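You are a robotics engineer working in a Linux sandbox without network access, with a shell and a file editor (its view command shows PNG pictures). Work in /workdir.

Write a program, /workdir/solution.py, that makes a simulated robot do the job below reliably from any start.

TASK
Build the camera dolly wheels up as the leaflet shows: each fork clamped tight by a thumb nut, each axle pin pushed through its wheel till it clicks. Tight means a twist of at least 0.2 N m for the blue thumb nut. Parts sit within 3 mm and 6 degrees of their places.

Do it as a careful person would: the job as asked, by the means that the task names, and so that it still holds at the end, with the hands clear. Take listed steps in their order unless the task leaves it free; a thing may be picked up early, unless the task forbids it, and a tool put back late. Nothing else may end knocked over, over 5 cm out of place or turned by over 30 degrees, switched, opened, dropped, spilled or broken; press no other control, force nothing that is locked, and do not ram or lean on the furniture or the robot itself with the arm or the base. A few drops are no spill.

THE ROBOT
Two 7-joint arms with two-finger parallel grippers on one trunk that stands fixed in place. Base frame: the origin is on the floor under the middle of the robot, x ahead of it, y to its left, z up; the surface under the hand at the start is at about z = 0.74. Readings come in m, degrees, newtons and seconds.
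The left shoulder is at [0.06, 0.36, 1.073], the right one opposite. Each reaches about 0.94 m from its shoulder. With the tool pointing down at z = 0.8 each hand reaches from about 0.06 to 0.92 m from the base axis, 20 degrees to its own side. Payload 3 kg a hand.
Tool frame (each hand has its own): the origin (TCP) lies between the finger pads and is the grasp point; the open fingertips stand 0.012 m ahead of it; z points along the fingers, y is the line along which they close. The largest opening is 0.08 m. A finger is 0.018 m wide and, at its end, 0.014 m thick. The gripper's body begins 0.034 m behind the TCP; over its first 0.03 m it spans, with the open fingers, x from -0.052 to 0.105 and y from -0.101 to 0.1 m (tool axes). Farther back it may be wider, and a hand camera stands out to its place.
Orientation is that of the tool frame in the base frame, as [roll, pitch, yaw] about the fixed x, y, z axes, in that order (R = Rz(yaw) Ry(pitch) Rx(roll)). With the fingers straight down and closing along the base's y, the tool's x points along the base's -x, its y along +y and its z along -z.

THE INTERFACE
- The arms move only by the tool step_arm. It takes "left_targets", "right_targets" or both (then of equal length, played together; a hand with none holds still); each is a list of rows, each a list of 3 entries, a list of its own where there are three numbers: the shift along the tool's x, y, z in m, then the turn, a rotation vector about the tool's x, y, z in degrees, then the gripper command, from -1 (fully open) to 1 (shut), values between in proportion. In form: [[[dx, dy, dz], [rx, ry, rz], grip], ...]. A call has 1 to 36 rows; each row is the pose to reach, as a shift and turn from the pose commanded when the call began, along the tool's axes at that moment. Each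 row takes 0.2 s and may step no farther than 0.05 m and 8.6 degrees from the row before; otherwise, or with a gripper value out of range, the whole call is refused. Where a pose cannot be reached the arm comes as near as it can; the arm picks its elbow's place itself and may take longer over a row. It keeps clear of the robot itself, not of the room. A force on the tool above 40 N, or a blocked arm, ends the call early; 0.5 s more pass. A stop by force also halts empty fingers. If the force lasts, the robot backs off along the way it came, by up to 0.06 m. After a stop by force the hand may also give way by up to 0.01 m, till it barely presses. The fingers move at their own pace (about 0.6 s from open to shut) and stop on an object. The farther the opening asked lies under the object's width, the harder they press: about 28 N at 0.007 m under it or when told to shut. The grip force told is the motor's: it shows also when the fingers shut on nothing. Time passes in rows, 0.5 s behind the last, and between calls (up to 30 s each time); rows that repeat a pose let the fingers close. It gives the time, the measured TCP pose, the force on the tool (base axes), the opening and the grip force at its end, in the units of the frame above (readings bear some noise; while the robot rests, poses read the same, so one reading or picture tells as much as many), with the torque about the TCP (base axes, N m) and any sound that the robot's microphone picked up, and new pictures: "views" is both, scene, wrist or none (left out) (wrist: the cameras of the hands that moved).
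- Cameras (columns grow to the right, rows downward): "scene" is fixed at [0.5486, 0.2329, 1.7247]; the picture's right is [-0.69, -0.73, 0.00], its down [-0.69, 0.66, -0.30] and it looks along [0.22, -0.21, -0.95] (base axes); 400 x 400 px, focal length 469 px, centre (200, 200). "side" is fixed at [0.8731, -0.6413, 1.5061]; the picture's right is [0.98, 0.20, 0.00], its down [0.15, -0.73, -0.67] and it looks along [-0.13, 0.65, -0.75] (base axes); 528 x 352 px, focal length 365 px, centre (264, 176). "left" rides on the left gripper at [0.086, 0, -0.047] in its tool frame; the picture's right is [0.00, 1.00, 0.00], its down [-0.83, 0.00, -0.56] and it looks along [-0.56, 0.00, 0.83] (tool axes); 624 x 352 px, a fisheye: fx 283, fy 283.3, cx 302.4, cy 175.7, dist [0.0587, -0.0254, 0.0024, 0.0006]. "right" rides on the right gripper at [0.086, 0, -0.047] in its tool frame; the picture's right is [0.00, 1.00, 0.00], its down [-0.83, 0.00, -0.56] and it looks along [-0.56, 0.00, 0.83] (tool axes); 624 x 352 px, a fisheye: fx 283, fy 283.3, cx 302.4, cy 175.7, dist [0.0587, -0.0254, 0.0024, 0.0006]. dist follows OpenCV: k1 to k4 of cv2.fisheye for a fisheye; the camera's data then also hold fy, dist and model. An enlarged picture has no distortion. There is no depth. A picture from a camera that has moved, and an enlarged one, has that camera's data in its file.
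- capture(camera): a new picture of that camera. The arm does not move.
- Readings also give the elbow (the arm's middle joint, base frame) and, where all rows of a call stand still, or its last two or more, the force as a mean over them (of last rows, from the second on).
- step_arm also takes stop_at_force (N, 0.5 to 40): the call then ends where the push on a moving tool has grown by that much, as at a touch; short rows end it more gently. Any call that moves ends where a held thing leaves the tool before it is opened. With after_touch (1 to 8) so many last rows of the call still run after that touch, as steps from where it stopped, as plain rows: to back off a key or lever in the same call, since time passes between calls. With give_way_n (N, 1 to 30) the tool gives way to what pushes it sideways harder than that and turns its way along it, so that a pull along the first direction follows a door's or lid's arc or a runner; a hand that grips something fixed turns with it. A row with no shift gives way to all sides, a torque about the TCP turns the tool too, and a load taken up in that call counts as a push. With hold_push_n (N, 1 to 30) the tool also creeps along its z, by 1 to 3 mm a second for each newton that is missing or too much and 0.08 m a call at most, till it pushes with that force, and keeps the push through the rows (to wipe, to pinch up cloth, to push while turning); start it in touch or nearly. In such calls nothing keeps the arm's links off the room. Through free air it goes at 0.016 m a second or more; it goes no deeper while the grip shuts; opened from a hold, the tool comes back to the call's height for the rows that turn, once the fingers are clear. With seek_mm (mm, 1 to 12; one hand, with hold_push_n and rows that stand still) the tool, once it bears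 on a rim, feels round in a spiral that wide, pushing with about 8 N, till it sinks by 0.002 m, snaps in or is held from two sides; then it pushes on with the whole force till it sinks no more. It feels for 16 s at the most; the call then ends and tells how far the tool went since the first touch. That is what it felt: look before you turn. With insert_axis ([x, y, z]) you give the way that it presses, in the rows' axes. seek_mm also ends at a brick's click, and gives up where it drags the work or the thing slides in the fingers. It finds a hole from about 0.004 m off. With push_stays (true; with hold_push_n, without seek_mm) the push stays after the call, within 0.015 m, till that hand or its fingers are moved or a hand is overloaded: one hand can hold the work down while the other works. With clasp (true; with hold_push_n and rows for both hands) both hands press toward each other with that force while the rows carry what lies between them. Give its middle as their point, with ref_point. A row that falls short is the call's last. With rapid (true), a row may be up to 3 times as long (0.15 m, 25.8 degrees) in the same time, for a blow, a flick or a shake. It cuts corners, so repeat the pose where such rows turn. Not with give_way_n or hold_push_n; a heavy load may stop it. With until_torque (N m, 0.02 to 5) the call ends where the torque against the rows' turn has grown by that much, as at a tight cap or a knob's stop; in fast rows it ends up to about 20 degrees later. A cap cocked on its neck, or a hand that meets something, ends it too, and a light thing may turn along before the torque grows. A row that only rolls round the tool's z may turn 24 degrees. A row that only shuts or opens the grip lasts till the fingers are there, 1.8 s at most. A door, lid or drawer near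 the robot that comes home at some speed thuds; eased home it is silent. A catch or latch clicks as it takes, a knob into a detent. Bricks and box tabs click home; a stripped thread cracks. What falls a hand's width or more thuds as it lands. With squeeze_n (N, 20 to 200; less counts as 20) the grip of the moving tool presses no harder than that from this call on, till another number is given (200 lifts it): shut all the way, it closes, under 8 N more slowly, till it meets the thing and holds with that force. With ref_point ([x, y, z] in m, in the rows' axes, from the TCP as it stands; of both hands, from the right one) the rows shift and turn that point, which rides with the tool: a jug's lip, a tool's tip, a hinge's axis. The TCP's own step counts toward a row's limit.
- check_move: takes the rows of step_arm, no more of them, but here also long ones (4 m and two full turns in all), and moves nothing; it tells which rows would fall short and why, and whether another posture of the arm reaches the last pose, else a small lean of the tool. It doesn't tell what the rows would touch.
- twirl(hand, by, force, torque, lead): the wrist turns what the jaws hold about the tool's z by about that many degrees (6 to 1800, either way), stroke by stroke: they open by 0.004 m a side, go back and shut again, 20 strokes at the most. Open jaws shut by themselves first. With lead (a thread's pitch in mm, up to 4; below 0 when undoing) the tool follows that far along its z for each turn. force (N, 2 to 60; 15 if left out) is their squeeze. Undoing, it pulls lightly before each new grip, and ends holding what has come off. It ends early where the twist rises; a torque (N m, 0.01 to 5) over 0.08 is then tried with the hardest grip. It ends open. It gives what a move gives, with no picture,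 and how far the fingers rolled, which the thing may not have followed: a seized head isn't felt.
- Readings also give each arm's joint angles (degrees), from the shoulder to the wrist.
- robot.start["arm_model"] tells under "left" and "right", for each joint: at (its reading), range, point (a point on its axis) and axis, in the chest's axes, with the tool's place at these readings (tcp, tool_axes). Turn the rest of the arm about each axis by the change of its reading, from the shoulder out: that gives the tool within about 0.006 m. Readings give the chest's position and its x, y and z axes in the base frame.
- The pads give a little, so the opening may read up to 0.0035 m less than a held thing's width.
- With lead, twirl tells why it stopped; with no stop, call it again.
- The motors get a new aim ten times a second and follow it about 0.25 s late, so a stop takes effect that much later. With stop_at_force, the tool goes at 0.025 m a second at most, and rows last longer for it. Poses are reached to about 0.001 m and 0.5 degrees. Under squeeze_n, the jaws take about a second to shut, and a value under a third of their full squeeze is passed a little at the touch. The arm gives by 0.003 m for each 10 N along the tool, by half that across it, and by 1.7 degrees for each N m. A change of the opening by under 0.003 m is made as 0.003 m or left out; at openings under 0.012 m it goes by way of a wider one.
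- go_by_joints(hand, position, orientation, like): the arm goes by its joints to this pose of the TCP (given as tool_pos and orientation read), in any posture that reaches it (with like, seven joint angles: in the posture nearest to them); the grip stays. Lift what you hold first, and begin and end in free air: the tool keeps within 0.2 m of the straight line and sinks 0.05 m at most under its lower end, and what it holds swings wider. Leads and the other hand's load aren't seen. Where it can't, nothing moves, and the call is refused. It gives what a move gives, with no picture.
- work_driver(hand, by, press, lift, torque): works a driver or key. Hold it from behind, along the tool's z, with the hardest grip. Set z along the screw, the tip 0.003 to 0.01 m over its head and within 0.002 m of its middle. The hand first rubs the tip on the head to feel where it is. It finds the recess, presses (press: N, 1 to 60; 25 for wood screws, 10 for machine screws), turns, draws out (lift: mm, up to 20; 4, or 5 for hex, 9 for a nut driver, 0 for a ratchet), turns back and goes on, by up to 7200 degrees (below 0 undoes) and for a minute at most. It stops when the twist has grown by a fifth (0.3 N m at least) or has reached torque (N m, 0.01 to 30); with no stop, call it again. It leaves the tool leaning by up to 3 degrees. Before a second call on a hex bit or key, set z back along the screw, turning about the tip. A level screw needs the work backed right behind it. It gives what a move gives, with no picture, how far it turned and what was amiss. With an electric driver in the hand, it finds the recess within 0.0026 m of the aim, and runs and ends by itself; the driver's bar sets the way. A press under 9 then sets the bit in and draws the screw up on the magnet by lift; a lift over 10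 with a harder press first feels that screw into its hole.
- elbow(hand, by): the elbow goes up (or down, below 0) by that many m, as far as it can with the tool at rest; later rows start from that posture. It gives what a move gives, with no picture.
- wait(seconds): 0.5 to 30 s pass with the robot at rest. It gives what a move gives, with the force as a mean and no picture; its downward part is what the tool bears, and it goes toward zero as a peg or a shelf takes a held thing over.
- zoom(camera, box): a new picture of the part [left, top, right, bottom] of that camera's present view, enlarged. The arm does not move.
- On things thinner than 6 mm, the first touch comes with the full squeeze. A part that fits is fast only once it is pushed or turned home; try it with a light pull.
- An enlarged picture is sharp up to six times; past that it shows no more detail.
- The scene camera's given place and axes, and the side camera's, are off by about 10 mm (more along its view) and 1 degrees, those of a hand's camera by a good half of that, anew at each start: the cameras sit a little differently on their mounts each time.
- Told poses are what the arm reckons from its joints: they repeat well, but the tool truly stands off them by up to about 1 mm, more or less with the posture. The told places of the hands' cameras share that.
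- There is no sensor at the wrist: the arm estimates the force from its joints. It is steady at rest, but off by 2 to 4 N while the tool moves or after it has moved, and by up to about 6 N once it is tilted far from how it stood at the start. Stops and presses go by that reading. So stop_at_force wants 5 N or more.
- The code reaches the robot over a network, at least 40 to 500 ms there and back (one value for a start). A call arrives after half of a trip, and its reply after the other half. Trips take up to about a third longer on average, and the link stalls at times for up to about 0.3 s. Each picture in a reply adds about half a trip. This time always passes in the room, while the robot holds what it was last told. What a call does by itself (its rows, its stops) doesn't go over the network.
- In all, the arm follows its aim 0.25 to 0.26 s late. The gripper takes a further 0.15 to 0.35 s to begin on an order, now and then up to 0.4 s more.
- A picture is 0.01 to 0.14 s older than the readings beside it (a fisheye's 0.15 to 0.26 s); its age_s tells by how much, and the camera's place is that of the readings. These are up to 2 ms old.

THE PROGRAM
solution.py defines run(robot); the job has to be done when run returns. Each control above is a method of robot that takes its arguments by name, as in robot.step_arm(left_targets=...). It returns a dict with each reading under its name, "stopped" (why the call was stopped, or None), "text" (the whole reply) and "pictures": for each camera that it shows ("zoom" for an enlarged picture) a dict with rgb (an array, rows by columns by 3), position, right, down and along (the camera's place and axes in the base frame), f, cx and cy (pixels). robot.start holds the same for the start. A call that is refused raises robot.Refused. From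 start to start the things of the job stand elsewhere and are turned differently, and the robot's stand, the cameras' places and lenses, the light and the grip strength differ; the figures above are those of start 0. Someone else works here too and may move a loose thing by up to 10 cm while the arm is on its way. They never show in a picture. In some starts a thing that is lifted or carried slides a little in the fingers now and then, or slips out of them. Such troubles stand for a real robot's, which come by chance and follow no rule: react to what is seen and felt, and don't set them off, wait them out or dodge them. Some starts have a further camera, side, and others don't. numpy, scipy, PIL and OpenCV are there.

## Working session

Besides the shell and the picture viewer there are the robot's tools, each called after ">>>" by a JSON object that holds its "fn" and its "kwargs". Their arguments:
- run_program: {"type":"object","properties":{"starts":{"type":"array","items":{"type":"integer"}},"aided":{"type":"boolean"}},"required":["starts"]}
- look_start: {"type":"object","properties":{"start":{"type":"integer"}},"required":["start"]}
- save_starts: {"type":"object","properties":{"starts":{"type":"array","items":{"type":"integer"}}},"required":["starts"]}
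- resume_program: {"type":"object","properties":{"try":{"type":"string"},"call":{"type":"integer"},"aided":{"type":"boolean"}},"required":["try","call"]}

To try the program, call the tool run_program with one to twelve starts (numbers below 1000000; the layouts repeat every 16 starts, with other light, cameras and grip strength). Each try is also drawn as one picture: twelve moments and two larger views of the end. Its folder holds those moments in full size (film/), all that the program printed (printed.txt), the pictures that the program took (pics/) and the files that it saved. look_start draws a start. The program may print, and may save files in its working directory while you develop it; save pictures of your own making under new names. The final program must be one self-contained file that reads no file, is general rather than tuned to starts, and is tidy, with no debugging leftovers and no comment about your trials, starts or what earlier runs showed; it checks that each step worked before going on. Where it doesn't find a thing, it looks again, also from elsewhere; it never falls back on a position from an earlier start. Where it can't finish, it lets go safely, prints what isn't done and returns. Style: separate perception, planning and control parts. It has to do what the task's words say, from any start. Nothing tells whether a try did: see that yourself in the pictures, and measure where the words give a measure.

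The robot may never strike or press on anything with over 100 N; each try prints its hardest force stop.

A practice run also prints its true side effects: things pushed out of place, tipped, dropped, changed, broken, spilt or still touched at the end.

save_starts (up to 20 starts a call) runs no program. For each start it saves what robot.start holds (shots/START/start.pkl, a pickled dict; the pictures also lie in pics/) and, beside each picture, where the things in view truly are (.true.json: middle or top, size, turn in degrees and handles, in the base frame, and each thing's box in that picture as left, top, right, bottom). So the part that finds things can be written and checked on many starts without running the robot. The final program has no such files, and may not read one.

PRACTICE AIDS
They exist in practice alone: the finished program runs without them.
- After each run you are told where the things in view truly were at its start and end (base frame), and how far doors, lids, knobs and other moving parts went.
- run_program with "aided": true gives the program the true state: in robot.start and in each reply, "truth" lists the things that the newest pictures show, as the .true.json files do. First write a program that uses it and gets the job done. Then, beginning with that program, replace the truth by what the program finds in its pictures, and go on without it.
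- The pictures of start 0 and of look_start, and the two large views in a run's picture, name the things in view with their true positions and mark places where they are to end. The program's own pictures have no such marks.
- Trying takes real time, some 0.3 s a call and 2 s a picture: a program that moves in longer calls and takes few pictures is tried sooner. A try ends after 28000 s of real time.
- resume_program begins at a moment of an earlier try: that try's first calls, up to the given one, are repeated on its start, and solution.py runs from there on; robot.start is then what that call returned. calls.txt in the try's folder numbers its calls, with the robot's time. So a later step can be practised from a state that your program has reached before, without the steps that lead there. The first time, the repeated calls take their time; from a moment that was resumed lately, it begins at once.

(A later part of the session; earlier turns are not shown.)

```bash
cd /workdir; cat src/32_grasps.py src/35_drag.py src/40_control.py
```

```text
# ----------------------------------------------------------------------------------------------
# Planning: grasps and moves
# ----------------------------------------------------------------------------------------------

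# A grip is the tool's pose in a part's frame. These are the ones with which the parts are mounted.
GRIPS = {"fork": [tool_pose((SLOT_X, 0, 30.0), heading) for heading in (90, -90)],
         "nut": [tool_pose((0, 0, z), 0) for z in (16.0, 18.5)],
         "wheel": [tool_pose((0, 0, 23.0), heading) for heading in (90, -90)],
         "pin": [tool_pose((PIN_HEAD / 2, 0, z), 180) for z in (6.5, 8.0)]}
WIDTHS = {"fork": 30.0, "nut": 25.0, "wheel": 18.0, "pin": 15.0}
SEAT_YAWS = {"fork": (0,), "nut": (90, -90), "wheel": (0, 180), "pin": (0,)}
HOVERS = {"fork": (-34, 0, -22), "nut": (-12, 0, -24), "wheel": (-22, 0, -42), "pin": (-35, 0, -48)}

# Where a toppled part can be pinched: the point, the line along which the fingers close, the width.
PINCHES = {"fork": [((SLOT_X, 0, z), X, 30.0) for z in (18, 30)] + [((x, 0, 2), Y, 38.0) for x in (12, 26)],
           "nut": [((0, 0, 10), Y, 25.0)],
           "wheel": [((0, 0, 12), X, 18.0), ((0, 0, 0), Y, 50.0)],
           "pin": [((PIN_HEAD / 2, 0, 0), Y, 15.0)]}

HAND_BOXES = [((-52, -101, -110), (52, 101, -34)), ((0, -35, -80), (105, 35, -34))]
GAPE = 13.0
LOOK_HEIGHT = 62.0
MOST_LEAN = 45

Grasp = namedtuple("Grasp", "cost tool grip width")


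def hand_boxes(width):
    """The room that the hand takes when it is opened for a thing of this width."""
    return np.array(gripper_shape(width + GAPE).boxes + HAND_BOXES, float)


def hand_bottom(tool, width):
    return tool[2, 3] + (hand_boxes(width) * tool[2, :3]).min(1).sum(1).min()


def clearance(tool, width, obstacles):
    """The least room between the open hand and the obstacles."""
    points = apply(inverse(tool), obstacles)
    points = points[np.abs(points).max(1) < 135]
    gaps = [np.maximum(np.maximum(low - points, points - high), 0) for low, high in hand_boxes(width)]
    return np.linalg.norm(gaps, axis=2).min(initial=25.0)


def spins(kind, part):
    """The poses of a part that cannot be told from this one."""
    if kind == "fork":
        return [part]
    axis = part[:3, 2 if kind == "nut" else 0]
    level = unit(np.cross(Z, axis) + 1e-6 * np.cross(axis, X))
    if kind == "nut":
        first = pose(part[:3, 3], rotation=np.column_stack([np.cross(level, axis), level, axis]))
        return [first @ pose(yaw=angle) for angle in range(0, 360, 15)]
    first = pose(part[:3, 3], rotation=np.column_stack([axis, level, np.cross(axis, level)]))
    near_top = np.arange(-MOST_LEAN, MOST_LEAN + 1, 2.5)
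    return [first @ turn(angle * X) for angle in (near_top if abs(axis[2]) < 0.3 else range(0, 360, 15))]


def tilt_of(kind, part):
    """How far a part is tipped from the way that it is mounted."""
    upright = part[2, 2] if kind in ("fork", "nut") else np.hypot(part[2, 1], part[2, 2])
    return np.degrees(np.arccos(np.clip(upright, -1, 1)))


def can_approach(reach, tool):
    return reach.allows(tool, tool @ pose(-LOOK_HEIGHT * Z), shifted(tool, 32 * Z))


def grasp_cost(bench, reach, tool, room):
    """What speaks against a grasp: little room, a leaning or twisted hand, and having failed before."""
    return 0.5 * max(0, 10 - room) ** 2 + lean_of(tool) / 2 + reach.twist(tool) / 30 + 40 * bench.failures(tool)


def mounting_grasps(bench, reach, kind, part):
    """The grasps of a loose part with which it can be mounted straight away."""
    obstacles, floor, width, grasps = bench.obstacles(part), lowest(kind, part), WIDTHS[kind], []
    for spun, grip in itertools.product(spins(kind, part), GRIPS[kind]):
        tool, shallow = spun @ grip, grip[2, 3] - GRIPS[kind][0][2, 3]
        if lean_of(tool) < MOST_LEAN + 1 and can_approach(reach, tool) and hand_bottom(tool, width) > floor - 1.2:
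            room = clearance(tool, width, obstacles)
            if room >= 2:
                grasps.append(Grasp(grasp_cost(bench, reach, tool, room) + 12 * shallow, tool, grip, width))
    return grasps


def laying(kind, grip, width):
    """How a held part is laid down most nearly upright: the cost, the tool's lean and its height."""
    options = []
    for lean in range(-MOST_LEAN - 10, MOST_LEAN + 1, 5):
        tool = tool_pose((0, 0, 0), 0, lean)
        part = tool @ inverse(grip)
        bottom = lowest(kind, part)
        drop = max(0.0, bottom - hand_bottom(tool, width) + 1.5)
        options.append((tilt_of(kind, part) + 3 * drop + (lean / 20) ** 2, lean, TABLE_Z - bottom + drop))
    return cheapest(options)


def pinch_poses(kind, part):
    """Tool poses that pinch a part however it lies, clear of what it lies on, each with the width."""
    floor = lowest(kind, part) + 2.0
    for spun, (point, line, width), sign in itertools.product(spins(kind, part), PINCHES[kind], (1, -1)):
        across = sign * spun[:3, :3] @ line
        if abs(across[2]) > 0.35 or (kind == "wheel" and width < 20 and spun[2, 2] < 0.995):
            continue
        down = unit(across[2] * across - Z)
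        plumb = pose(apply(spun, point), rotation=np.column_stack([np.cross(across, down), across, down]))
        for lean in (-50, -40, -30, -15, 0, 15, 25, 30, 35):
            tool = plumb @ turn(-lean * Y)
            rise = max(0.0, floor - hand_bottom(tool, width))
            if rise * abs(tool[2, 0]) < 7.5 and rise * abs(tool[2, 2]) < 10:
                yield shifted(tool, rise * Z), width


def righting_grasps(bench, reach, kind, part):
    """The grasps of a loose part with which it can be laid down elsewhere, as upright as may be."""
    obstacles, grasps = np.vstack([bench.obstacles(part), apply(part, SHAPES[kind].points)]), []
    for tool, width in pinch_poses(kind, part):
        if can_approach(reach, tool):
            grip, room = inverse(part) @ tool, clearance(tool, width, obstacles)
            cost = grasp_cost(bench, reach, tool, room) + 2 * laying(kind, grip, width)[0] + 60 * (room < 1)
            grasps.append(Grasp(cost, tool, grip, width))
    return grasps


def any_grasps(bench, reach, kind, part):
    return mounting_grasps(bench, reach, kind, part) or righting_grasps(bench, reach, kind, part)


def placings(reach, kind, seat, grip):
    """The turns of a part about the vertical with which an arm can bring it to its seat, each with a cost."""
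    options = []
    for yaw in SEAT_YAWS[kind]:
        tool = seat @ pose(yaw=yaw) @ grip
        if reach.allows(tool, tool @ pose(HOVERS[kind])):
            options.append((-reach.roll(tool) if kind == "nut" else reach.twist(tool), yaw))
    return options


def grasps_for(bench, reach, kind, site, grasps):
    return [grasp for grasp in grasps if placings(reach, kind, bench.seat(site, kind), grasp.grip)]


def next_move(bench, arms, kind, active):
    """The cheapest way to mount one more part of a kind: the cost, the arm, the loose part and the site."""
    moves, midline = [], bench.deck[1, 3]
    for arm, part in itertools.product(arms, bench.loose[kind]):
        grasps, place = mounting_grasps(bench, arm.reach, kind, part), middle(kind, part)
        for site in bench.due(kind):
            grasp, seat = cheapest(grasps_for(bench, arm.reach, kind, site, grasps)), bench.seat(site)[:3, 3]
            if grasp:
                across = sum(max(0, -arm.reach.sign * (spot[1] - midline)) for spot in (place, seat))
                order = abs(place[1] - midline) if kind == "fork" else 10 * (arm is not active)
                moves.append((grasp.cost + across + order + seat[0] / 20, arm, part, site))
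    return cheapest(moves)


def next_shift(bench, arms, kind, parts):
    """The cheapest way to take up one of these parts so as to lay it down better: the cost, arm and part."""
    return cheapest((grasp.cost, arm, part) for arm, part in itertools.product(arms, parts)
                    for grasp in any_grasps(bench, arm.reach, kind, part))


def spare_place(bench, arm, users):
    """The tool's pose for laying the held part on a free spot, if it can be within one of these arms' reach."""
    kind, grip, width = arm.load
    _, lean, height = laying(kind, grip, width)
    obstacles, spots, options = bench.obstacles(), [], []
    for spot in itertools.product(range(610, 881, 30), range(-420, 421, 30), [TABLE_Z]):
        room = np.linalg.norm(obstacles[:, :2] - spot[:2], axis=1).min() - RADII[kind]
        excess = min(user.reach.excess(tool_pose(spot + 20 * Z, 0)) for user in users)
        if room > 8 and not intrusion([bench.deck], [spot], 0) and arm.reach.excess(tool_pose(spot, 0)) < 0:
            way = np.linalg.norm(spot - arm.tool[:3, 3])
            spots.append((way / 8 + max(0, 55 - room) + 2 * max(0, excess + 25) + max(0, 660 - spot[0]) / 5, spot))
    for (cost, spot), heading in itertools.product(sorted(spots)[:15], range(0, 360, 30)):
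        tool = tool_pose((0, 0, height), heading, lean)
        tool = shifted(tool, (spot - middle(kind, tool @ inverse(grip))) * (1, 1, 0))
        if can_approach(arm.reach, tool):
            cramped = 0.5 * max(0, 15 - clearance(tool, width, obstacles)) ** 2
            rolled = abs(abs(arm.reach.roll(tool)) - 75) / 15
            options.append((cost + cramped + rolled + 40 * bench.failures(tool), tool))
    return cheapest(options)


# ----------------------------------------------------------------------------------------------
# Planning: drawing the deck or a rack within reach
# ----------------------------------------------------------------------------------------------

DRAG_RADIUS = 130.0
NEAREST_DECK_X = 665.0
REACH_MARGIN = 15.0
RACK_PULL = 30.0
WORK_SPOTS = ((0, 0, 19), (SLOT_X, 0, 30), (WALLS[-1] + PIN_SHAFT + 20, 0, 38))

Pull = namedtuple("Pull", "cost arm site grip width shift in_the_way")


def site_excess(deck, site, arm):
    """By how much the work at a site lies beyond an arm's reach."""
    return max(arm.reach.excess(tool_pose(spot, 0)) for spot in apply(deck @ site.offset, WORK_SPOTS))


def own_arm(deck, site, arms):
    """The arm on the side to which a site's fork points."""
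    return max(arms, key=lambda arm: arm.reach.sign * (deck @ site.offset)[1, 0])


def dragged(deck, site, shift, steps=5):
    """The deck's poses as it is pulled along a straight line: it swings about a stud, not about a fork."""
    poses, stud = [], site.offset[:3, 3] * (1, 1, 0)
    for _ in range(steps):
        lever, step = deck[:3, :3] @ stud, shift / steps
        swing = np.degrees((lever[0] * step[1] - lever[1] * step[0]) / (DRAG_RADIUS ** 2 + lever @ lever))
        deck = pose(deck[:3, 3] + lever + step, yaw_of(deck) + swing * ("nut" not in site.parts)) @ pose(-stud)
        poses.append(deck)
    return poses


def intrusion(decks, points, margin):
    """How far the deck, grown by a margin, runs into a set of points."""
    depths = [(np.add(DECK_HALF, margin) - np.abs(apply(inverse(deck), points)[:, :2])).min(1) for deck in decks]
    return np.max(depths, initial=0.0)


def handles(site):
    """The grips by which the deck can be pulled at a site, and the width that they hold."""
    if "nut" not in site.parts:
        return [tool_pose((0, 0, 17.5), heading) for heading in (0, 180)], 2 * STUD_RADIUS
    return ([] if "pin" in site.parts else GRIPS["fork"]), WIDTHS["fork"]


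def next_pull(bench, arms, kind):
    """The pull that best brings the sites within reach while the deck runs into little."""
    loose = [(other, part, apply(part, SHAPES[other].points[::4])) for other in STEPS for part in bench.loose[other]
             if other not in RACKS]
    racks, pulls = bench.rack_points()[::3], []
    for site, shift in itertools.product(bench.sites, itertools.product(range(-168, 1, 12), range(-84, 85, 12))):
        shift, (grips, width) = np.r_[shift, 0.0], handles(site)
        tools = [(arm, grip, bench.seat(site) @ grip) for arm in arms for grip in grips]
        holds = [(arm.reach.twist(tool) / 60 + max(0, -arm.reach.sign * tool[1, 3]) / 10, arm, grip)
                 for arm, grip, tool in tools if arm.reach.allows(tool, shifted(tool, shift))]
        decks = dragged(bench.deck, site, shift) if holds else None
        if not holds or decks[-1][0, 3] < NEAREST_DECK_X:
            continue
        short = {other: site_excess(decks[-1], other, own_arm(decks[-1], other, arms)) + REACH_MARGIN
                 for other in bench.sites}
        if min(short[other] for other in bench.due(kind)) > 0:
            continue
        depths = [(intrusion(decks, points, 8), other, part) for other, part, points in loose]
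        cost, arm, grip = cheapest(holds)
        cost += sum(25 + excess / 2 for excess in short.values() if excess > 0) + np.linalg.norm(shift) / 10
        cost += 3 * sum(depth for depth, _, _ in depths) + 10 * intrusion(decks, racks, 4)
        cost += 0.3 * sum(intrusion(decks[-1:], points, 45) for _, _, points in loose)
        cost += 0.4 * abs(yaw_of(decks[-1]) - 90)
        pulls.append(Pull(cost, arm, site, grip, width, shift, [entry[1:] for entry in depths if entry[0] > 14]))
    return cheapest(pulls)


def stands_too_far(bench, arms, kind, part):
    """Whether a part stands in a rack that has not been pulled yet, too far out for any grasp."""
    return (kind in RACKS and is_at_rest(kind, part) and not any(share_rack(part, pin) for pin in bench.pulled_pins)
            and all(arm.reach.excess(tool_pose(part[:3, 3], 0)) > 0 for arm in arms)
            and not any(mounting_grasps(bench, arm.reach, kind, part) for arm in arms))


def next_rack_pull(bench, arms, kind):
    """The cheapest way to draw a rack nearer whose parts stand too far out: the cost, the arm and a pin in it."""
    far = [part for part in bench.loose[kind] if stands_too_far(bench, arms, kind, part)]
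    pins = [pin for pin in bench.loose["pin"] if is_at_rest("pin", pin) and any(share_rack(pin, part) for part in far)]
    return cheapest((grasp.cost, arm, pin) for arm, pin in itertools.product(arms, pins)
                    for grasp in mounting_grasps(bench, arm.reach, "pin", pin))


# ----------------------------------------------------------------------------------------------
# Control
# ----------------------------------------------------------------------------------------------

CLEAR_Z = 811.0
FULL_OPENING = 80.0
TOUCH_N = 8.0
BRISK_ROLL = 25.7

Load = namedtuple("Load", "kind grip width")


class Mishap(Exception):
    """A step went wrong in a way that a fresh look and another go may mend."""


class Arm:
    """One arm with its gripper and its camera."""

    def __init__(self, robot, side):
        self.robot, self.side = robot, side
        self.reach = Reach(1 if side == "left" else -1)
        self.lens = robot.start["pictures"][side]
        self.mount = NOMINAL_MOUNT
        self.grip = -1.0
        self.load = None
        self._read(robot.start)
        self.came_from = self.tool

    def _read(self, reply):
        rotation = Rotation.from_euler("xyz", reply[self.side + "_orientation"], degrees=True).as_matrix()
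        self.tool = pose(1000 * np.array(reply[self.side + "_tool_pos"]), rotation=rotation)
        self.width = 1000 * reply[self.side + "_width"]
        self.squeeze = reply[self.side + "_grasp_force"]
        self.wrist = reply[self.side + "_joint angles"][6]
        self.stopped = reply.get("stopped")

    def _call(self, control, **arguments):
        try:
            return getattr(self.robot, control)(**arguments)
        except self.robot.Refused as refusal:
            raise Mishap(f"the robot refused a call: {refusal}") from refusal

    def play(self, steps, **options):
        """Runs one call of steps, each from the pose commanded now; true if nothing stopped it."""
        rows = [[np.divide(step[:3], 1000).tolist(), np.array(step[3:], float).tolist(), self.grip] for step in steps]
        self.came_from = self.tool
        self._read(self._call("step_arm", **{self.side + "_targets": rows}, views="none", **options))
        if self.load and self.width < 4:
            kind, self.load = self.load.kind, None
            raise Mishap(f"a {kind} slipped from the fingers")
        return not self.stopped

    def follow(self, poses, **options):
        """Runs through poses and comes to rest at the last; true if nothing stopped it."""
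        poses, start = list(poses) + [poses[-1]], self.tool
        for first in range(0, len(poses), 20):
            batch = poses[first:first + 20]
            if not self.play([difference(start, frame) for frame in batch], **options):
                return False
            if not within(self.tool, batch[-1], 10.0, 7.0):
                raise Mishap(f"the {self.side} arm fell short of its aim")
            start = batch[-1]
        return True

    def move(self, *targets, stride=35.0):
        """Straight lines through free air."""
        if not self.follow(self.reach.path([self.tool, *targets], min(stride, 25.0) if self.load else stride)):
            raise Mishap(f"the {self.side} arm was stopped: {self.stopped}")

    def hang(self, tool):
        """How far the fingers, or what they hold, reach below the tool's point."""
        bottom = lowest(self.load.kind, tool @ inverse(self.load.grip)) if self.load else np.inf
        return max(20.0, tool[2, 3] - bottom)

    def travel(self, target, height=CLEAR_Z):
        """Up till everything passes over a height, across, and down to the target."""
        ends = [] if within(self.tool, target, 15.0, 20.0) else [self.tool, target]
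        self.move(*[shifted(end, max(0.0, height + self.hang(end) - end[2, 3]) * Z) for end in ends], target)

    def feel(self, target, force=TOUCH_N):
        """Slowly along a line till the target or a touch; how far short of the target it ended."""
        self.follow(self.reach.path([self.tool, target], 4.0), stop_at_force=force)
        return np.linalg.norm(target[:3, 3] - self.tool[:3, 3])

    def seek(self):
        """Feels round for a hole with what the fingers hold."""
        self.play([np.zeros(6)] * 2, hold_push_n=TOUCH_N, seek_mm=3)

    def lift(self, height):
        self.move(shifted(self.tool, height * Z), stride=15.0)

    def preshape(self, opening):
        """Sets the opening that the jaws take during the next move."""
        self.grip = float(np.clip(1 - 2 * opening / FULL_OPENING, -1, 1))

    def jaws(self, opening):
        self.preshape(opening)
        self.play([np.zeros(6)] * 2)

    def let_go(self):
        """Opens just enough and draws the fingers back."""
        self.load = None
        self.jaws(max(self.width + 10, 20))
        self.move(self.tool @ pose(-40 * Z), stride=15.0)

    def roll_left(self, way):
        """How far the wrist can still roll, clockwise (1) or back (-1)."""
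        return ROLL_SPAN + way * self.reach.sign * (self.wrist - ROLL_MIDDLE)

    def spin(self, way, **limit):
        """Rolls the hand briskly along a thread, clockwise (1) or back (-1), as far as it goes; the angle."""
        step = way * BRISK_ROLL * np.array([0, 0, THREAD_PITCH / 360, 0, 0, 1])
        count, before = int(self.roll_left(way) // BRISK_ROLL), self.wrist
        if count > 0 and not self.play([step * (k + 1) for k in range(count)], rapid=True, **limit):
            if "torque" not in self.stopped:
                raise Mishap(f"the {self.side} arm was stopped: {self.stopped}")
        return abs(self.wrist - before)

    def park(self):
        self.travel(tool_pose((520, 400 * self.reach.sign, 960), 0), height=880)

    def aimed(self, point, distance, heading, lean):
        """The tool pose from which the camera looks straight at a point; headings count toward the other arm."""
        tool = tool_pose((0, 0, 0), -self.reach.sign * heading, lean)
        return shifted(tool, point - apply(tool @ self.mount, distance * Z))

    def look(self, point, radius):
        """An enlarged view of what lies within a radius of a point."""
        local = apply(inverse(self.tool @ self.mount), point)
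        size = np.array(self.lens["rgb"].shape[1::-1])
        half = int(np.clip(self.lens["f"] * np.arctan2(radius, np.linalg.norm(local)), 50, size[1] // 2 - 1))
        centre = np.clip(lens_project(self.lens, local).astype(int), half, size - half)
        reply = self._call("zoom", camera=self.side, box=np.r_[centre - half, centre + half].tolist())
        return View(reply["pictures"]["zoom"], self.tool, self.mount, self.width)
```

```bash
cd /workdir; cat src/50_lookout.py
```

```text
# ----------------------------------------------------------------------------------------------
# The job: looking
# ----------------------------------------------------------------------------------------------

# A view is given by the hand's heading and lean, after the camera's distance or the place that it looks at.
VIEW_ANGLES = ((0, -10), (65, -5), (-30, 0), (135, -8), (25, 12))
CALIBRATION_VIEWS = ((150, 0, 0), (240, 90, -25), (150, 180, 0), (170, 100, 10), (200, 20, -25))
LEAST_SIDES = 4
OVERVIEWS = ((745, 0, 0, -14), (700, 50, 60, -8), (790, -40, -35, -5))
STATIONS = {"left": (270.0, 20.0), "right": (-330.0, -80.0)}
SWEEP = [np.array([x, y, TABLE_Z]) for x in (650, 830) for y in range(-420, 421, 140)]
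FOUND = 0.5
HOLE_SEEN = 0.24

# The axis along which each kind of part goes to its seat, and how far from it the part may still be.
WAYS = {"nut": (Z, 9), "wheel": (Z, 4), "pin": (X, 28)}


class Lookout:
    """Takes the hands' cameras about and keeps the bench up to date with what they show."""

    def __init__(self, arms, bench):
        self.arms, self.bench = arms, bench
        self.active = arms[0]
        self.angles = deque(VIEW_ANGLES)

    def use(self, arm):
        """Clears the table for one arm."""
        if arm is not self.active:
            self.active.park()
        self.active = arm
        return arm

    def look_down(self, point, distance, radius):
        """A view of a spot, each time from another side, by the hand in use if that one gets there."""
        others = [arm for arm in self.arms if arm is not self.active and not self.active.load]
        self.angles.rotate(-1)
        for arm, angles in itertools.product([self.active] + others, self.angles):
            tool = arm.aimed(point, distance, *angles)
            if arm.reach.allows(tool) and arm.reach.sign * tool[1, 3] > -190:
                if not arm.load:
                    arm.preshape(FULL_OPENING)
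                self.use(arm).travel(tool)
                return arm.look(point, radius)
        return None

    def overview(self, arm, variant):
        """Wide views of an arm's half of the table, from the outside inward."""
        x, aside, heading, lean = OVERVIEWS[variant % len(OVERVIEWS)]
        views = []
        for y in STATIONS[arm.side]:
            point = np.array([x, y + aside * arm.reach.sign, TABLE_Z])
            self.use(arm).travel(arm.aimed(point, 340, heading, lean))
            views.append(arm.look(point, 200))
        return views

    def calibrate(self, arm, fork):
        """Finds how the hand's camera is mounted, from a fork seen from several sides."""
        sightings, misfit = [], 0.0
        for side in CALIBRATION_VIEWS:
            point = middle("fork", fork)
            tool = arm.aimed(point, *side)
            if misfit <= 0.6 and arm.reach.allows(tool):
                arm.travel(tool)
                view = arm.look(point, 65)
                score, seen = relocate(view, SHAPES["fork"], fork, point, FREE, slack=18)
                if score >= FOUND:
                    sightings.append((view, seen))
                    arm.mount, fork, misfit = solve_mount(sightings)
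        return len(sightings) >= LEAST_SIDES and misfit <= 0.6

    def calibration_forks(self, arm, views):
        """The forks in these views, those first that the arm's camera can see from the most sides."""
        def sides(fork):
            return sum(arm.reach.allows(arm.aimed(middle("fork", fork), *side)) for side in CALIBRATION_VIEWS)

        found = [(sides(fork) + score, fork) for view in views for score, fork in detect(view, "fork", LEVEL, 3)
                 if score >= FOUND and sides(fork) >= LEAST_SIDES]
        return [fork for _, fork in leaders(found, 3, partial(overlap, "fork"))]

    def calibrated_overview(self, arm):
        for variant in range(6):
            with suppress(Mishap):
                views = self.overview(arm, variant)
                forks = self.calibration_forks(arm, views)
                if forks and self.calibrate(arm, forks[variant % len(forks)]):
                    for view in views:
                        view.remount(arm.mount)
                    return views
            arm.mount = NOMINAL_MOUNT
        raise Mishap(f"the {arm.side} camera could not be calibrated")

    def survey(self):
        """Calibrates both cameras and finds the deck and the loose parts."""
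        for arm in self.arms[::-1]:
            arm.park()
        views = [view for arm in self.arms for view in self.calibrated_overview(arm)]
        if not any(self.note_deck(view, FOUND) for view in views[::-2]):
            self.find_deck()
        for kind in STEPS:
            found = [entry for view in views for entry in detect(view, kind) if entry[0] >= SEEN]
            for _, part in leaders(found, len(self.bench.sites), partial(overlap, kind)):
                self.bench.note(kind, at_rest(kind, part))

    def note_deck(self, view, least):
        """Notes the deck's pose if the view bears out the deck itself, or the forks on it, well enough."""
        bench = self.bench
        before = 90 if bench.deck is None else yaw_of(bench.deck)
        for score, deck in detect(view, "deck", count=2):
            deck = at_rest("deck", deck) @ pose(yaw=180 * (abs(wrapped(yaw_of(deck) - before)) > 90))
            forks = [fit(view, SHAPES["fork"], deck @ site.offset, RESTING)[0] for site in bench.sites if site.parts]
            if max(score, np.mean(forks or 0)) >= least:
                bench.deck = deck
                return True
        return False

    def find_deck(self):
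        point = np.array([770.0, -30.0, TABLE_Z]) if self.bench.deck is None else self.bench.deck[:3, 3]
        for distance in (320, 340, 380, 400, 420):
            view = self.look_down(point, distance, 220)
            if view and self.note_deck(view, GLIMPSED):
                return
        raise Mishap("the deck was not found")

    def search(self, kind, spots):
        """Looks for a missing part near these spots, then all over the table; whether it was found."""
        bench = self.bench
        for spot in spots + sorted(SWEEP, key=lambda place: np.linalg.norm(place - spots[0])):
            point = np.r_[np.clip(spot[:2], (610, -440), (880, 440)), TABLE_Z + 15]
            view = self.look_down(point, 230, 135)
            found = detect_stray(view, kind, bench.things(), point) if view else []
            score, part = best_of([(score - 0.06 * bench.letdowns(kind, part), part) for score, part in found
                                   if not bench.knows(kind, part)], (0, None))
            if score >= FOUND:
                site = bench.site_holding(kind, part)
                if site:
                    site.begun = True
                else:
                    bench.note(kind, part)
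                return True
        return False

    def refind(self, arm, kind, part):
        """The pose of a loose part from close by."""
        bench, shape, point = self.bench, SHAPES[kind], middle(kind, part)
        bench.forget(kind, part, gone=True)
        view = arm.look(point, RADII[kind] + 20).behind(bench.things())
        score, seen = relocate(view, shape, part, point) if is_at_rest(kind, part) else (0, None)
        if score < PLAIN:
            free_score, free = relocate(view, shape, part, point, FREE)
            score, seen = (free_score, free) if free_score > score + 0.1 else (score, seen)
        if score < SEEN or not shows_colour(view, kind, seen):
            bench.vanished.append((kind, part))
            raise Mishap(f"a {kind} is no longer where it was")
        bench.note(kind, seen)
        return seen

    def locate_site(self, view, site):
        """Renews the deck's pose from a close view of one of its sites; whether the view shows that."""
        bench, seat = self.bench, self.bench.seat(site)
        view = view.behind([(kind, frame) for kind, frame in bench.mounted() if not np.allclose(frame, seat)])
        if site.parts:
            score, fork = relocate(view, SHAPES["fork"], seat, seat[:3, 3])
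            deck, least = fork @ inverse(site.offset), SEEN
        else:
            (score, deck), least = relocate(view, site.landmarks, bench.deck, seat[:3, 3]), GLIMPSED
        if score >= least:
            stud = np.r_[apply(deck, site.offset[:3, 3])[:2], TABLE_Z + DECK_TOP]
            bench.deck = pose(stud, yaw_of(deck)) @ pose(-site.offset[:3, 3])
        return score >= least

    def locate_load_and_site(self, arm, site):
        """Renews the grip on the held part and the pose of the site below; whether that was seen."""
        kind, part = arm.load.kind, arm.tool @ inverse(arm.load.grip)
        view = arm.look((apply(self.bench.seat(site), (30, 0, 10)) + middle(kind, part)) / 2, 78)
        score, part = held_pose(view, kind, part)
        if score < GLIMPSED or abs(arm.width - arm.load.width) > 3:
            raise Mishap(f"the {kind} does not sit in the fingers")
        arm.load = arm.load._replace(grip=inverse(part) @ arm.tool)
        if not self.locate_site(view.behind([(kind, part)]), site):
            return False
        if kind == "pin" and not shows_colour(view, "wheel", self.bench.seat(site, "wheel")):
            site.parts.pop()
            raise Mishap(f"the wheel is gone from the {site.name} site")
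        return True

    def pin_has_entered(self, arm, site):
        """Whether the held pin is well inside its fork, and has not pushed that along instead."""
        bench, pin = self.bench, arm.tool @ inverse(arm.load.grip)
        wheel = bench.seat(site, "wheel")
        view = arm.look(wheel[:3, 3], 60).behind([("pin", pin), ("wheel", wheel)])
        score, _ = along_its_way(view, "hole", bench.seat(site), -X, 2)
        return score >= HOLE_SEEN and difference(bench.seat(site, "pin"), pin)[0] < PIN_SHAFT - 10

    def inspect(self, arm, site, kind):
        """Looks down on a site for the part that was set on; the step by which it lies from its seat."""
        bench = self.bench
        tools = [(abs(heading), bench.seat(site) @ tool_pose((35, -15 * np.sign(heading), 95), heading))
                 for heading in (90, -90, 60, -60)]
        tools.sort(key=lambda entry: (-entry[0], abs(arm.reach.roll(entry[1]) - arm.reach.roll(arm.tool))))
        sightings = []
        for tool in filter(arm.reach.allows, (tool for _, tool in tools)):
            arm.travel(tool)
            view, seat, score = arm.look(apply(bench.seat(site), (40, 0, 22)), 70), bench.seat(site, kind), 0
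            if kind == "fork":
                score, fork = relocate(view.behind(bench.mounted()), SHAPES[kind], seat, seat[:3, 3], FREE)
                step = difference(seat, fork)
            elif self.locate_site(view.behind([(kind, seat)]), site):
                score, step = along_its_way(view.behind(bench.mounted()), kind, bench.seat(site, kind), *WAYS[kind])
            if score >= SEEN:
                sightings.append((score, step))
            if score >= PLAIN or len(sightings) == 2:
                break
        if not sightings:
            raise Mishap(f"no {kind} is seen at the {site.name} site")
        return best_of(sightings)[1]
```

```bash
cd /workdir; cat src/60_job.py
```

```text
# ----------------------------------------------------------------------------------------------
# The job: handling
# ----------------------------------------------------------------------------------------------

HOVER_CHANGES = ((0, 0, 0), (-6, 14, -8), (6, -14, -16), (0, 0, -25))
NUT_GRIP_Z = 21.0
NUT_OPENING = WIDTHS["nut"] + 8
STROKE_ADVANCE = THREAD_PITCH * 10 * BRISK_ROLL / 360
TIGHT_NM = 0.2
FIRM_GRIP_N = 36.0


class Fitter:
    """Takes parts up and mounts them."""

    def __init__(self, lookout):
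        self.lookout, self.bench = lookout, lookout.bench

    @contextmanager
    def trying(self, tool):
        """Remembers a pose of the hand if it leads to a mishap, so that another is chosen next."""
        try:
            yield
        except Mishap:
            self.bench.failed_poses.append(tool)
            raise

    def hover_over(self, arm, grasp):
        self.lookout.use(arm).preshape(grasp.width + GAPE)
        with self.trying(grasp.tool):
            arm.travel(grasp.tool @ pose(-LOOK_HEIGHT * Z))

    def grab(self, arm, tool, width, name):
        """Goes down round a thing and shuts the fingers on it."""
        arm.move(tool @ pose(-28 * Z))
        if arm.feel(tool) > 3 and arm.feel(tool) > 3:
            raise Mishap(f"the fingers met something on the way to a {name}")
        arm.jaws(0)
        if abs(arm.width - width) > 4:
            raise Mishap(f"the fingers missed a {name}")

    def seize(self, arm, kind, part, choices):
        """Grips a loose part by the best of the grasps that a function lists for its pose; the pose and the grasp."""
        grasp = cheapest(choices(part))
        for _ in range(3):
            self.hover_over(arm, grasp)
            part = self.lookout.refind(arm, kind, part)
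            planned, grasp = grasp, cheapest(choices(part))
            if not grasp:
                raise Mishap(f"a {kind} cannot be grasped as it lies")
            if within(planned.tool, grasp.tool, 10.0, 20.0):
                break
        else:
            self.hover_over(arm, grasp)
        with self.trying(grasp.tool):
            self.grab(arm, grasp.tool, grasp.width, kind)
        return part, grasp

    def take(self, arm, kind, part, choices):
        part, grasp = self.seize(arm, kind, part, choices)
        self.bench.forget(kind, part)
        arm.load = Load(kind, grasp.grip @ pose(difference(grasp.tool, arm.tool)[:3] * (1, 0, 1)), grasp.width)
        arm.lift(32)

    def lay_down(self, arm):
        """Lays the held part on a free spot of the table."""
        bench, kind = self.bench, arm.load.kind
        users = [own_arm(bench.deck, site, self.lookout.arms) for site in bench.sites if kind not in site.parts]
        place = spare_place(bench, arm, users or [arm])
        if not place:
            raise Mishap(f"there is no room to lay a {kind} down")
        with self.trying(place[1]):
            arm.travel(shifted(place[1], 25 * Z))
        arm.feel(shifted(place[1], -4 * Z))
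        arm.let_go()

    def bring(self, arm, site):
        """Carries the held part near its site and looks at both; the tool's pose that would seat the part."""
        bench, kind = self.bench, arm.load.kind
        for attempt, change in enumerate(HOVER_CHANGES):
            placing = cheapest(placings(arm.reach, kind, bench.seat(site, kind), arm.load.grip))
            if not placing:
                raise Mishap(f"the {site.name} site is out of reach")
            spin = pose(yaw=placing[1])
            arm.travel(bench.seat(site, kind) @ spin @ arm.load.grip @ pose(np.add(HOVERS[kind], change)))
            if self.lookout.locate_load_and_site(arm, site):
                tool = bench.seat(site, kind) @ spin @ arm.load.grip
                if lean_of(tool) > 12:
                    raise Mishap(f"the {kind} has swung in the fingers")
                return tool
            if attempt % 2 == 0:
                self.lookout.find_deck()
        if site.parts == ["fork"]:
            site.parts.pop()
        raise Mishap(f"the {site.name} site was not seen")

    def set_down(self, arm, site, rest, start, allowance, seek=False):
        """Lowers the held part from a height over where it is to rest till it bears there."""
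        for _ in range(3):
            tool = shifted(self.bring(arm, site), rest * Z)
            arm.move(shifted(tool, (start + 6) * Z))
            arm.move(shifted(tool, start * Z))
            arm.feel(shifted(tool, -4 * Z))
            if seek and arm.tool[2, 3] - tool[2, 3] > allowance:
                arm.seek()
            if arm.tool[2, 3] - tool[2, 3] <= allowance:
                return
            arm.lift(tool[2, 3] + start + 6 - arm.tool[2, 3])
        raise Mishap(f"the {arm.load.kind} does not go into its seat at the {site.name} site")

    def place_fork(self, arm, site):
        self.set_down(arm, site, 0, STUD_HEIGHT + 2, 1.8, seek=True)

    def finish_fork(self, arm, site):
        step = np.abs(self.lookout.inspect(arm, site, "fork"))
        if step[2] > 2 or step[3:5].max() > 2.5 or step[:2].max() > 12 or step[5] > 8:
            raise Mishap(f"the fork is not seated at the {site.name} site")

    def place_nut(self, arm, site):
        """Sets the nut on its stud and starts it on the thread."""
        self.set_down(arm, site, STUD_HEIGHT - NUT_SEAT_Z, 3, 1.8)
        stud, start = pose(self.bench.seat(site)[:3, 3]), shifted(arm.tool, -1.5 * Z)
        turns = [pose(-THREAD_PITCH * angle / 360 * Z, -angle) for angle in np.arange(0, max(arm.roll_left(1), 1), 7.5)]
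        arm.follow([stud @ step @ inverse(stud) @ start for step in turns])

    def finish_nut(self, arm, site):
        """Screws the nut down till its twist has been felt and it is seen on its seat."""
        felt = False
        for rounds in range(4):
            height = self.lookout.inspect(arm, site, "nut")[2]
            if height < 1.5 and (felt or rounds > 1):
                if not felt:
                    print(f"The nut at the {site.name} site is as tight as the pads get it; its twist was not felt.")
                return
            self.grab_nut(arm, site)
            felt = self.screw_nut(arm, height)
            arm.lift(40)
        raise Mishap(f"the nut at the {site.name} site does not get down to its seat")

    def grab_nut(self, arm, site):
        """Takes hold of the nut on its stud, with the wrist wound back."""
        place = apply(self.bench.seat(site, "nut"), NUT_GRIP_Z * Z)
        tool = tool_pose(place, arm.reach.middle_heading(pose(place)) + ROLL_SPAN - 5)
        arm.preshape(NUT_OPENING + 1)
        arm.travel(tool @ pose(-32 * Z))
        self.grab(arm, tool, WIDTHS["nut"], "nut")

    def screw_nut(self, arm, height):
        """Runs the nut down from a height and tightens it; whether it then withstands the twist that is asked for.

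        The pads slip on a seated nut and each stroke takes it a little farther, so a weak grip needs more of them.
        The torque reading is noisy, so only two strokes in a row that end at their very start count as proof.
        """
        strokes = (height + 1) / STROKE_ADVANCE + 2 + max(0.0, FIRM_GRIP_N - arm.squeeze) / 3
        for _ in range(int(np.ceil(strokes))):
            self.turn_nut(arm)
        withstood = 0
        for _ in range(6):
            withstood = withstood + 1 if self.turn_nut(arm, until_torque=TIGHT_NM) < BRISK_ROLL else 0
            if withstood == 2:
                return True
        return False

    def turn_nut(self, arm, **limit):
        """One stroke of the wrist with the nut between the fingers, and back with them open; its angle."""
        arm.jaws(0)
        if abs(arm.width - WIDTHS["nut"]) > 4:
            raise Mishap("the fingers lost a nut")
        angle = arm.spin(1, **limit)
        arm.jaws(NUT_OPENING)
        arm.spin(-1)
        return angle

    def place_wheel(self, arm, site):
        self.set_down(arm, site, 0, FORK_TOP + WHEEL_RADIUS - AXLE_Z + 2, 5)

    def finish_wheel(self, arm, site):
        if np.abs(self.lookout.inspect(arm, site, "wheel")[:3]).max() > 3:
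            raise Mishap(f"the wheel does not lie in its fork at the {site.name} site")

    def place_pin(self, arm, site):
        """Pushes the pin into fork and wheel from outside, as far as it slides freely."""
        for tries_left in (2, 1, 0):
            tool, outward = self.bring(arm, site), self.bench.seat(site)[:3, 0]
            start = shifted(tool, (PIN_SHAFT + 10) * outward)
            arm.move(shifted(start, 45 * Z), start)
            arm.move(shifted(tool, (PIN_SHAFT + 3) * outward))
            arm.feel(shifted(tool, (PIN_SHAFT - 22) * outward), 15)
            if not tries_left or self.lookout.pin_has_entered(arm, site):
                return
            arm.move(start, shifted(start, 45 * Z), stride=15.0)

    def finish_pin(self, arm, site):
        for _ in range(4):
            proud = self.lookout.inspect(arm, site, "pin")[0]
            if proud < 1.0:
                return
            self.squeeze_pin(arm, site, proud)
        raise Mishap(f"the pin at the {site.name} site does not click home")

    def squeeze_pin(self, arm, site, proud):
        """Presses a pin home between one finger on its head and one behind the fork."""
        seat = self.bench.seat(site)
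        heading = 90 * np.sign(wrapped(heading_of(arm.tool) - yaw_of(seat)))
        tool = seat @ tool_pose(((WALLS[0] + WALLS[-1] + PIN_HEAD + proud) / 2, 0, AXLE_Z + 16), heading)
        arm.jaws(FULL_OPENING)
        arm.move(shifted(tool, 25 * Z))
        if arm.feel(tool) > 3 and arm.feel(tool) > 3:
            raise Mishap("the fingers met something on the way to a pin")
        arm.preshape(0)
        arm.follow([shifted(arm.tool, -share * proud / 2 * seat[:3, 0]) for share in (0, 0, 0.3, 0.6, 1, 1, 1, 1)])
        arm.jaws(0)
        arm.let_go()

    def draw_deck(self, pull):
        """Pulls the deck over the table by one of its studs or forks."""
        bench, arm, site = self.bench, self.lookout.use(pull.arm), pull.site
        arm.preshape(pull.width + GAPE + 3)
        arm.travel(bench.seat(site) @ pull.grip @ pose(-LOOK_HEIGHT * Z))
        if not self.lookout.locate_site(arm.look(apply(bench.seat(site), (25, 0, 10)), 75), site):
            raise Mishap("the deck is no longer where it was")
        self.grab(arm, bench.seat(site) @ pull.grip, pull.width, "stud")
        arm.move(shifted(arm.tool, pull.shift + 2 * unit(pull.shift)), stride=10.0)
        bench.deck = dragged(bench.deck, site, pull.shift)[-1]
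        arm.let_go()
        self.lookout.find_deck()

    def draw_rack(self, arm, pin):
        """Pulls a rack a little nearer by a pin that lies in its notch."""
        pin, _ = self.seize(arm, "pin", pin, partial(mounting_grasps, self.bench, arm.reach, "pin"))
        shift = -RACK_PULL * np.sign(pin[0, 1]) * pin[:3, 1]
        self.bench.note_rack_pull(pin, shift)
        arm.move(shifted(arm.tool, shift), stride=5.0)
        arm.let_go()


# ----------------------------------------------------------------------------------------------
# The job: the leaflet's steps in order
# ----------------------------------------------------------------------------------------------

PATIENCE = 16


class Job:
    def __init__(self, robot):
        self.arms = [Arm(robot, side) for side in ("left", "right")]
        self.bench = Bench()
        self.lookout = Lookout(self.arms, self.bench)
        self.fitter = Fitter(self.lookout)
        self.spots = [np.array([750.0, 0.0, TABLE_Z])]

    def note_spots(self):
        """Notes where the hand in use has just been, as the likeliest places of a part that goes missing."""
        here, before = (tool[:3, 3] for tool in (self.lookout.active.tool, self.lookout.active.came_from))
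        self.spots = [here + min(50, np.linalg.norm(before - here)) * unit(before - here), here, (here + before) / 2]

    def mount(self, arm, kind, part, site):
        def choices(frame):
            return grasps_for(self.bench, arm.reach, kind, site, mounting_grasps(self.bench, arm.reach, kind, frame))

        self.fitter.take(arm, kind, part, choices)
        getattr(self.fitter, "place_" + kind)(arm, site)
        arm.let_go()
        self.finish(arm, kind, site)

    def finish(self, arm, kind, site):
        site.begun = False
        getattr(self.fitter, "finish_" + kind)(self.lookout.use(arm), site)
        site.parts.append(kind)

    def shift(self, kind, parts):
        """Lays one of these parts down again: upright, out of the way and within reach."""
        plan = next_shift(self.bench, self.arms, kind, parts)
        if not plan:
            raise Mishap(f"no {kind} can be grasped")
        _, arm, part = plan
        self.fitter.take(arm, kind, part, partial(any_grasps, self.bench, arm.reach, kind))
        self.fitter.lay_down(arm)
        self.note_spots()

    def make_way(self, kind):
        """Draws the deck nearer if no site that is due is within reach, else lays a part down better."""
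        bench, arms = self.bench, self.arms
        if all(site_excess(bench.deck, site, own_arm(bench.deck, site, arms)) > -3 for site in bench.due(kind)):
            pull = next_pull(bench, arms, kind)
            if not pull:
                raise Mishap("the deck cannot be drawn within reach")
            if pull.in_the_way:
                self.shift(pull.in_the_way[0][0], [pull.in_the_way[0][1]])
            else:
                self.fitter.draw_deck(pull)
        else:
            awkward = [part for part in bench.loose[kind]
                       if not any(mounting_grasps(bench, arm.reach, kind, part) for arm in arms)]
            self.shift(kind, awkward or bench.loose[kind])

    def advance(self):
        """Does the one thing that is next; false if a part is nowhere to be found."""
        bench = self.bench
        for kind in filter(bench.lacks, STEPS):
            return self.lookout.search(kind, self.spots) or self.lookout.search(kind, self.spots)
        kind = next(filter(bench.due, STEPS))
        begun = [site for site in bench.due(kind) if site.begun]
        if begun:
            self.finish(own_arm(bench.deck, begun[0], self.arms), kind, begun[0])
        elif pull := next_rack_pull(bench, self.arms, kind):
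            self.fitter.draw_rack(*pull[1:])
        elif move := next_move(bench, self.arms, kind, self.lookout.active):
            self.mount(move[1], kind, *move[2:])
        else:
            self.make_way(kind)
        return True

    def free_hand(self):
        """Lays down or lets go what the hand in use holds, and raises it."""
        arm = self.lookout.active
        if arm.load:
            arm.lift(max(0.0, CLEAR_Z + arm.hang(arm.tool) - arm.tool[2, 3]))
            self.fitter.lay_down(arm)
            self.note_spots()
        elif arm.squeeze > 5 and arm.width > 4:
            arm.let_go()
        elif arm.tool[2, 3] < CLEAR_Z + 20:
            arm.move(arm.tool @ pose(-30 * Z), stride=15.0)

    def build(self):
        """Works through the steps for as long as it gets on."""
        shaken, most, idle = False, 0, 0
        while any(map(self.bench.due, STEPS)) and idle < PATIENCE:
            try:
                if shaken:
                    self.free_hand()
                    self.lookout.find_deck()
                shaken = False
                if not self.advance():
                    return
            except Mishap as mishap:
                print(f"Looking again: {mishap}.")
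                if not shaken:
                    self.note_spots()
                shaken = True
            count = len(self.bench.mounted())
            most, idle = max(most, count), 0 if count > most else idle + 1

    def withdraw(self):
        for action in (self.free_hand, self.lookout.active.park):
            try:
                action()
            except Mishap as mishap:
                print(f"While withdrawing, {mishap}.")


def run(robot):
    job = Job(robot)
    try:
        job.lookout.survey()
        job.build()
    except Mishap as mishap:
        print(f"Giving up: {mishap}.")
    job.withdraw()
    for site in job.bench.sites:
        missing = [kind for kind in STEPS if kind not in site.parts]
        if missing:
            print(f"Not done at the {site.name} site: {', '.join(missing)}.")
```

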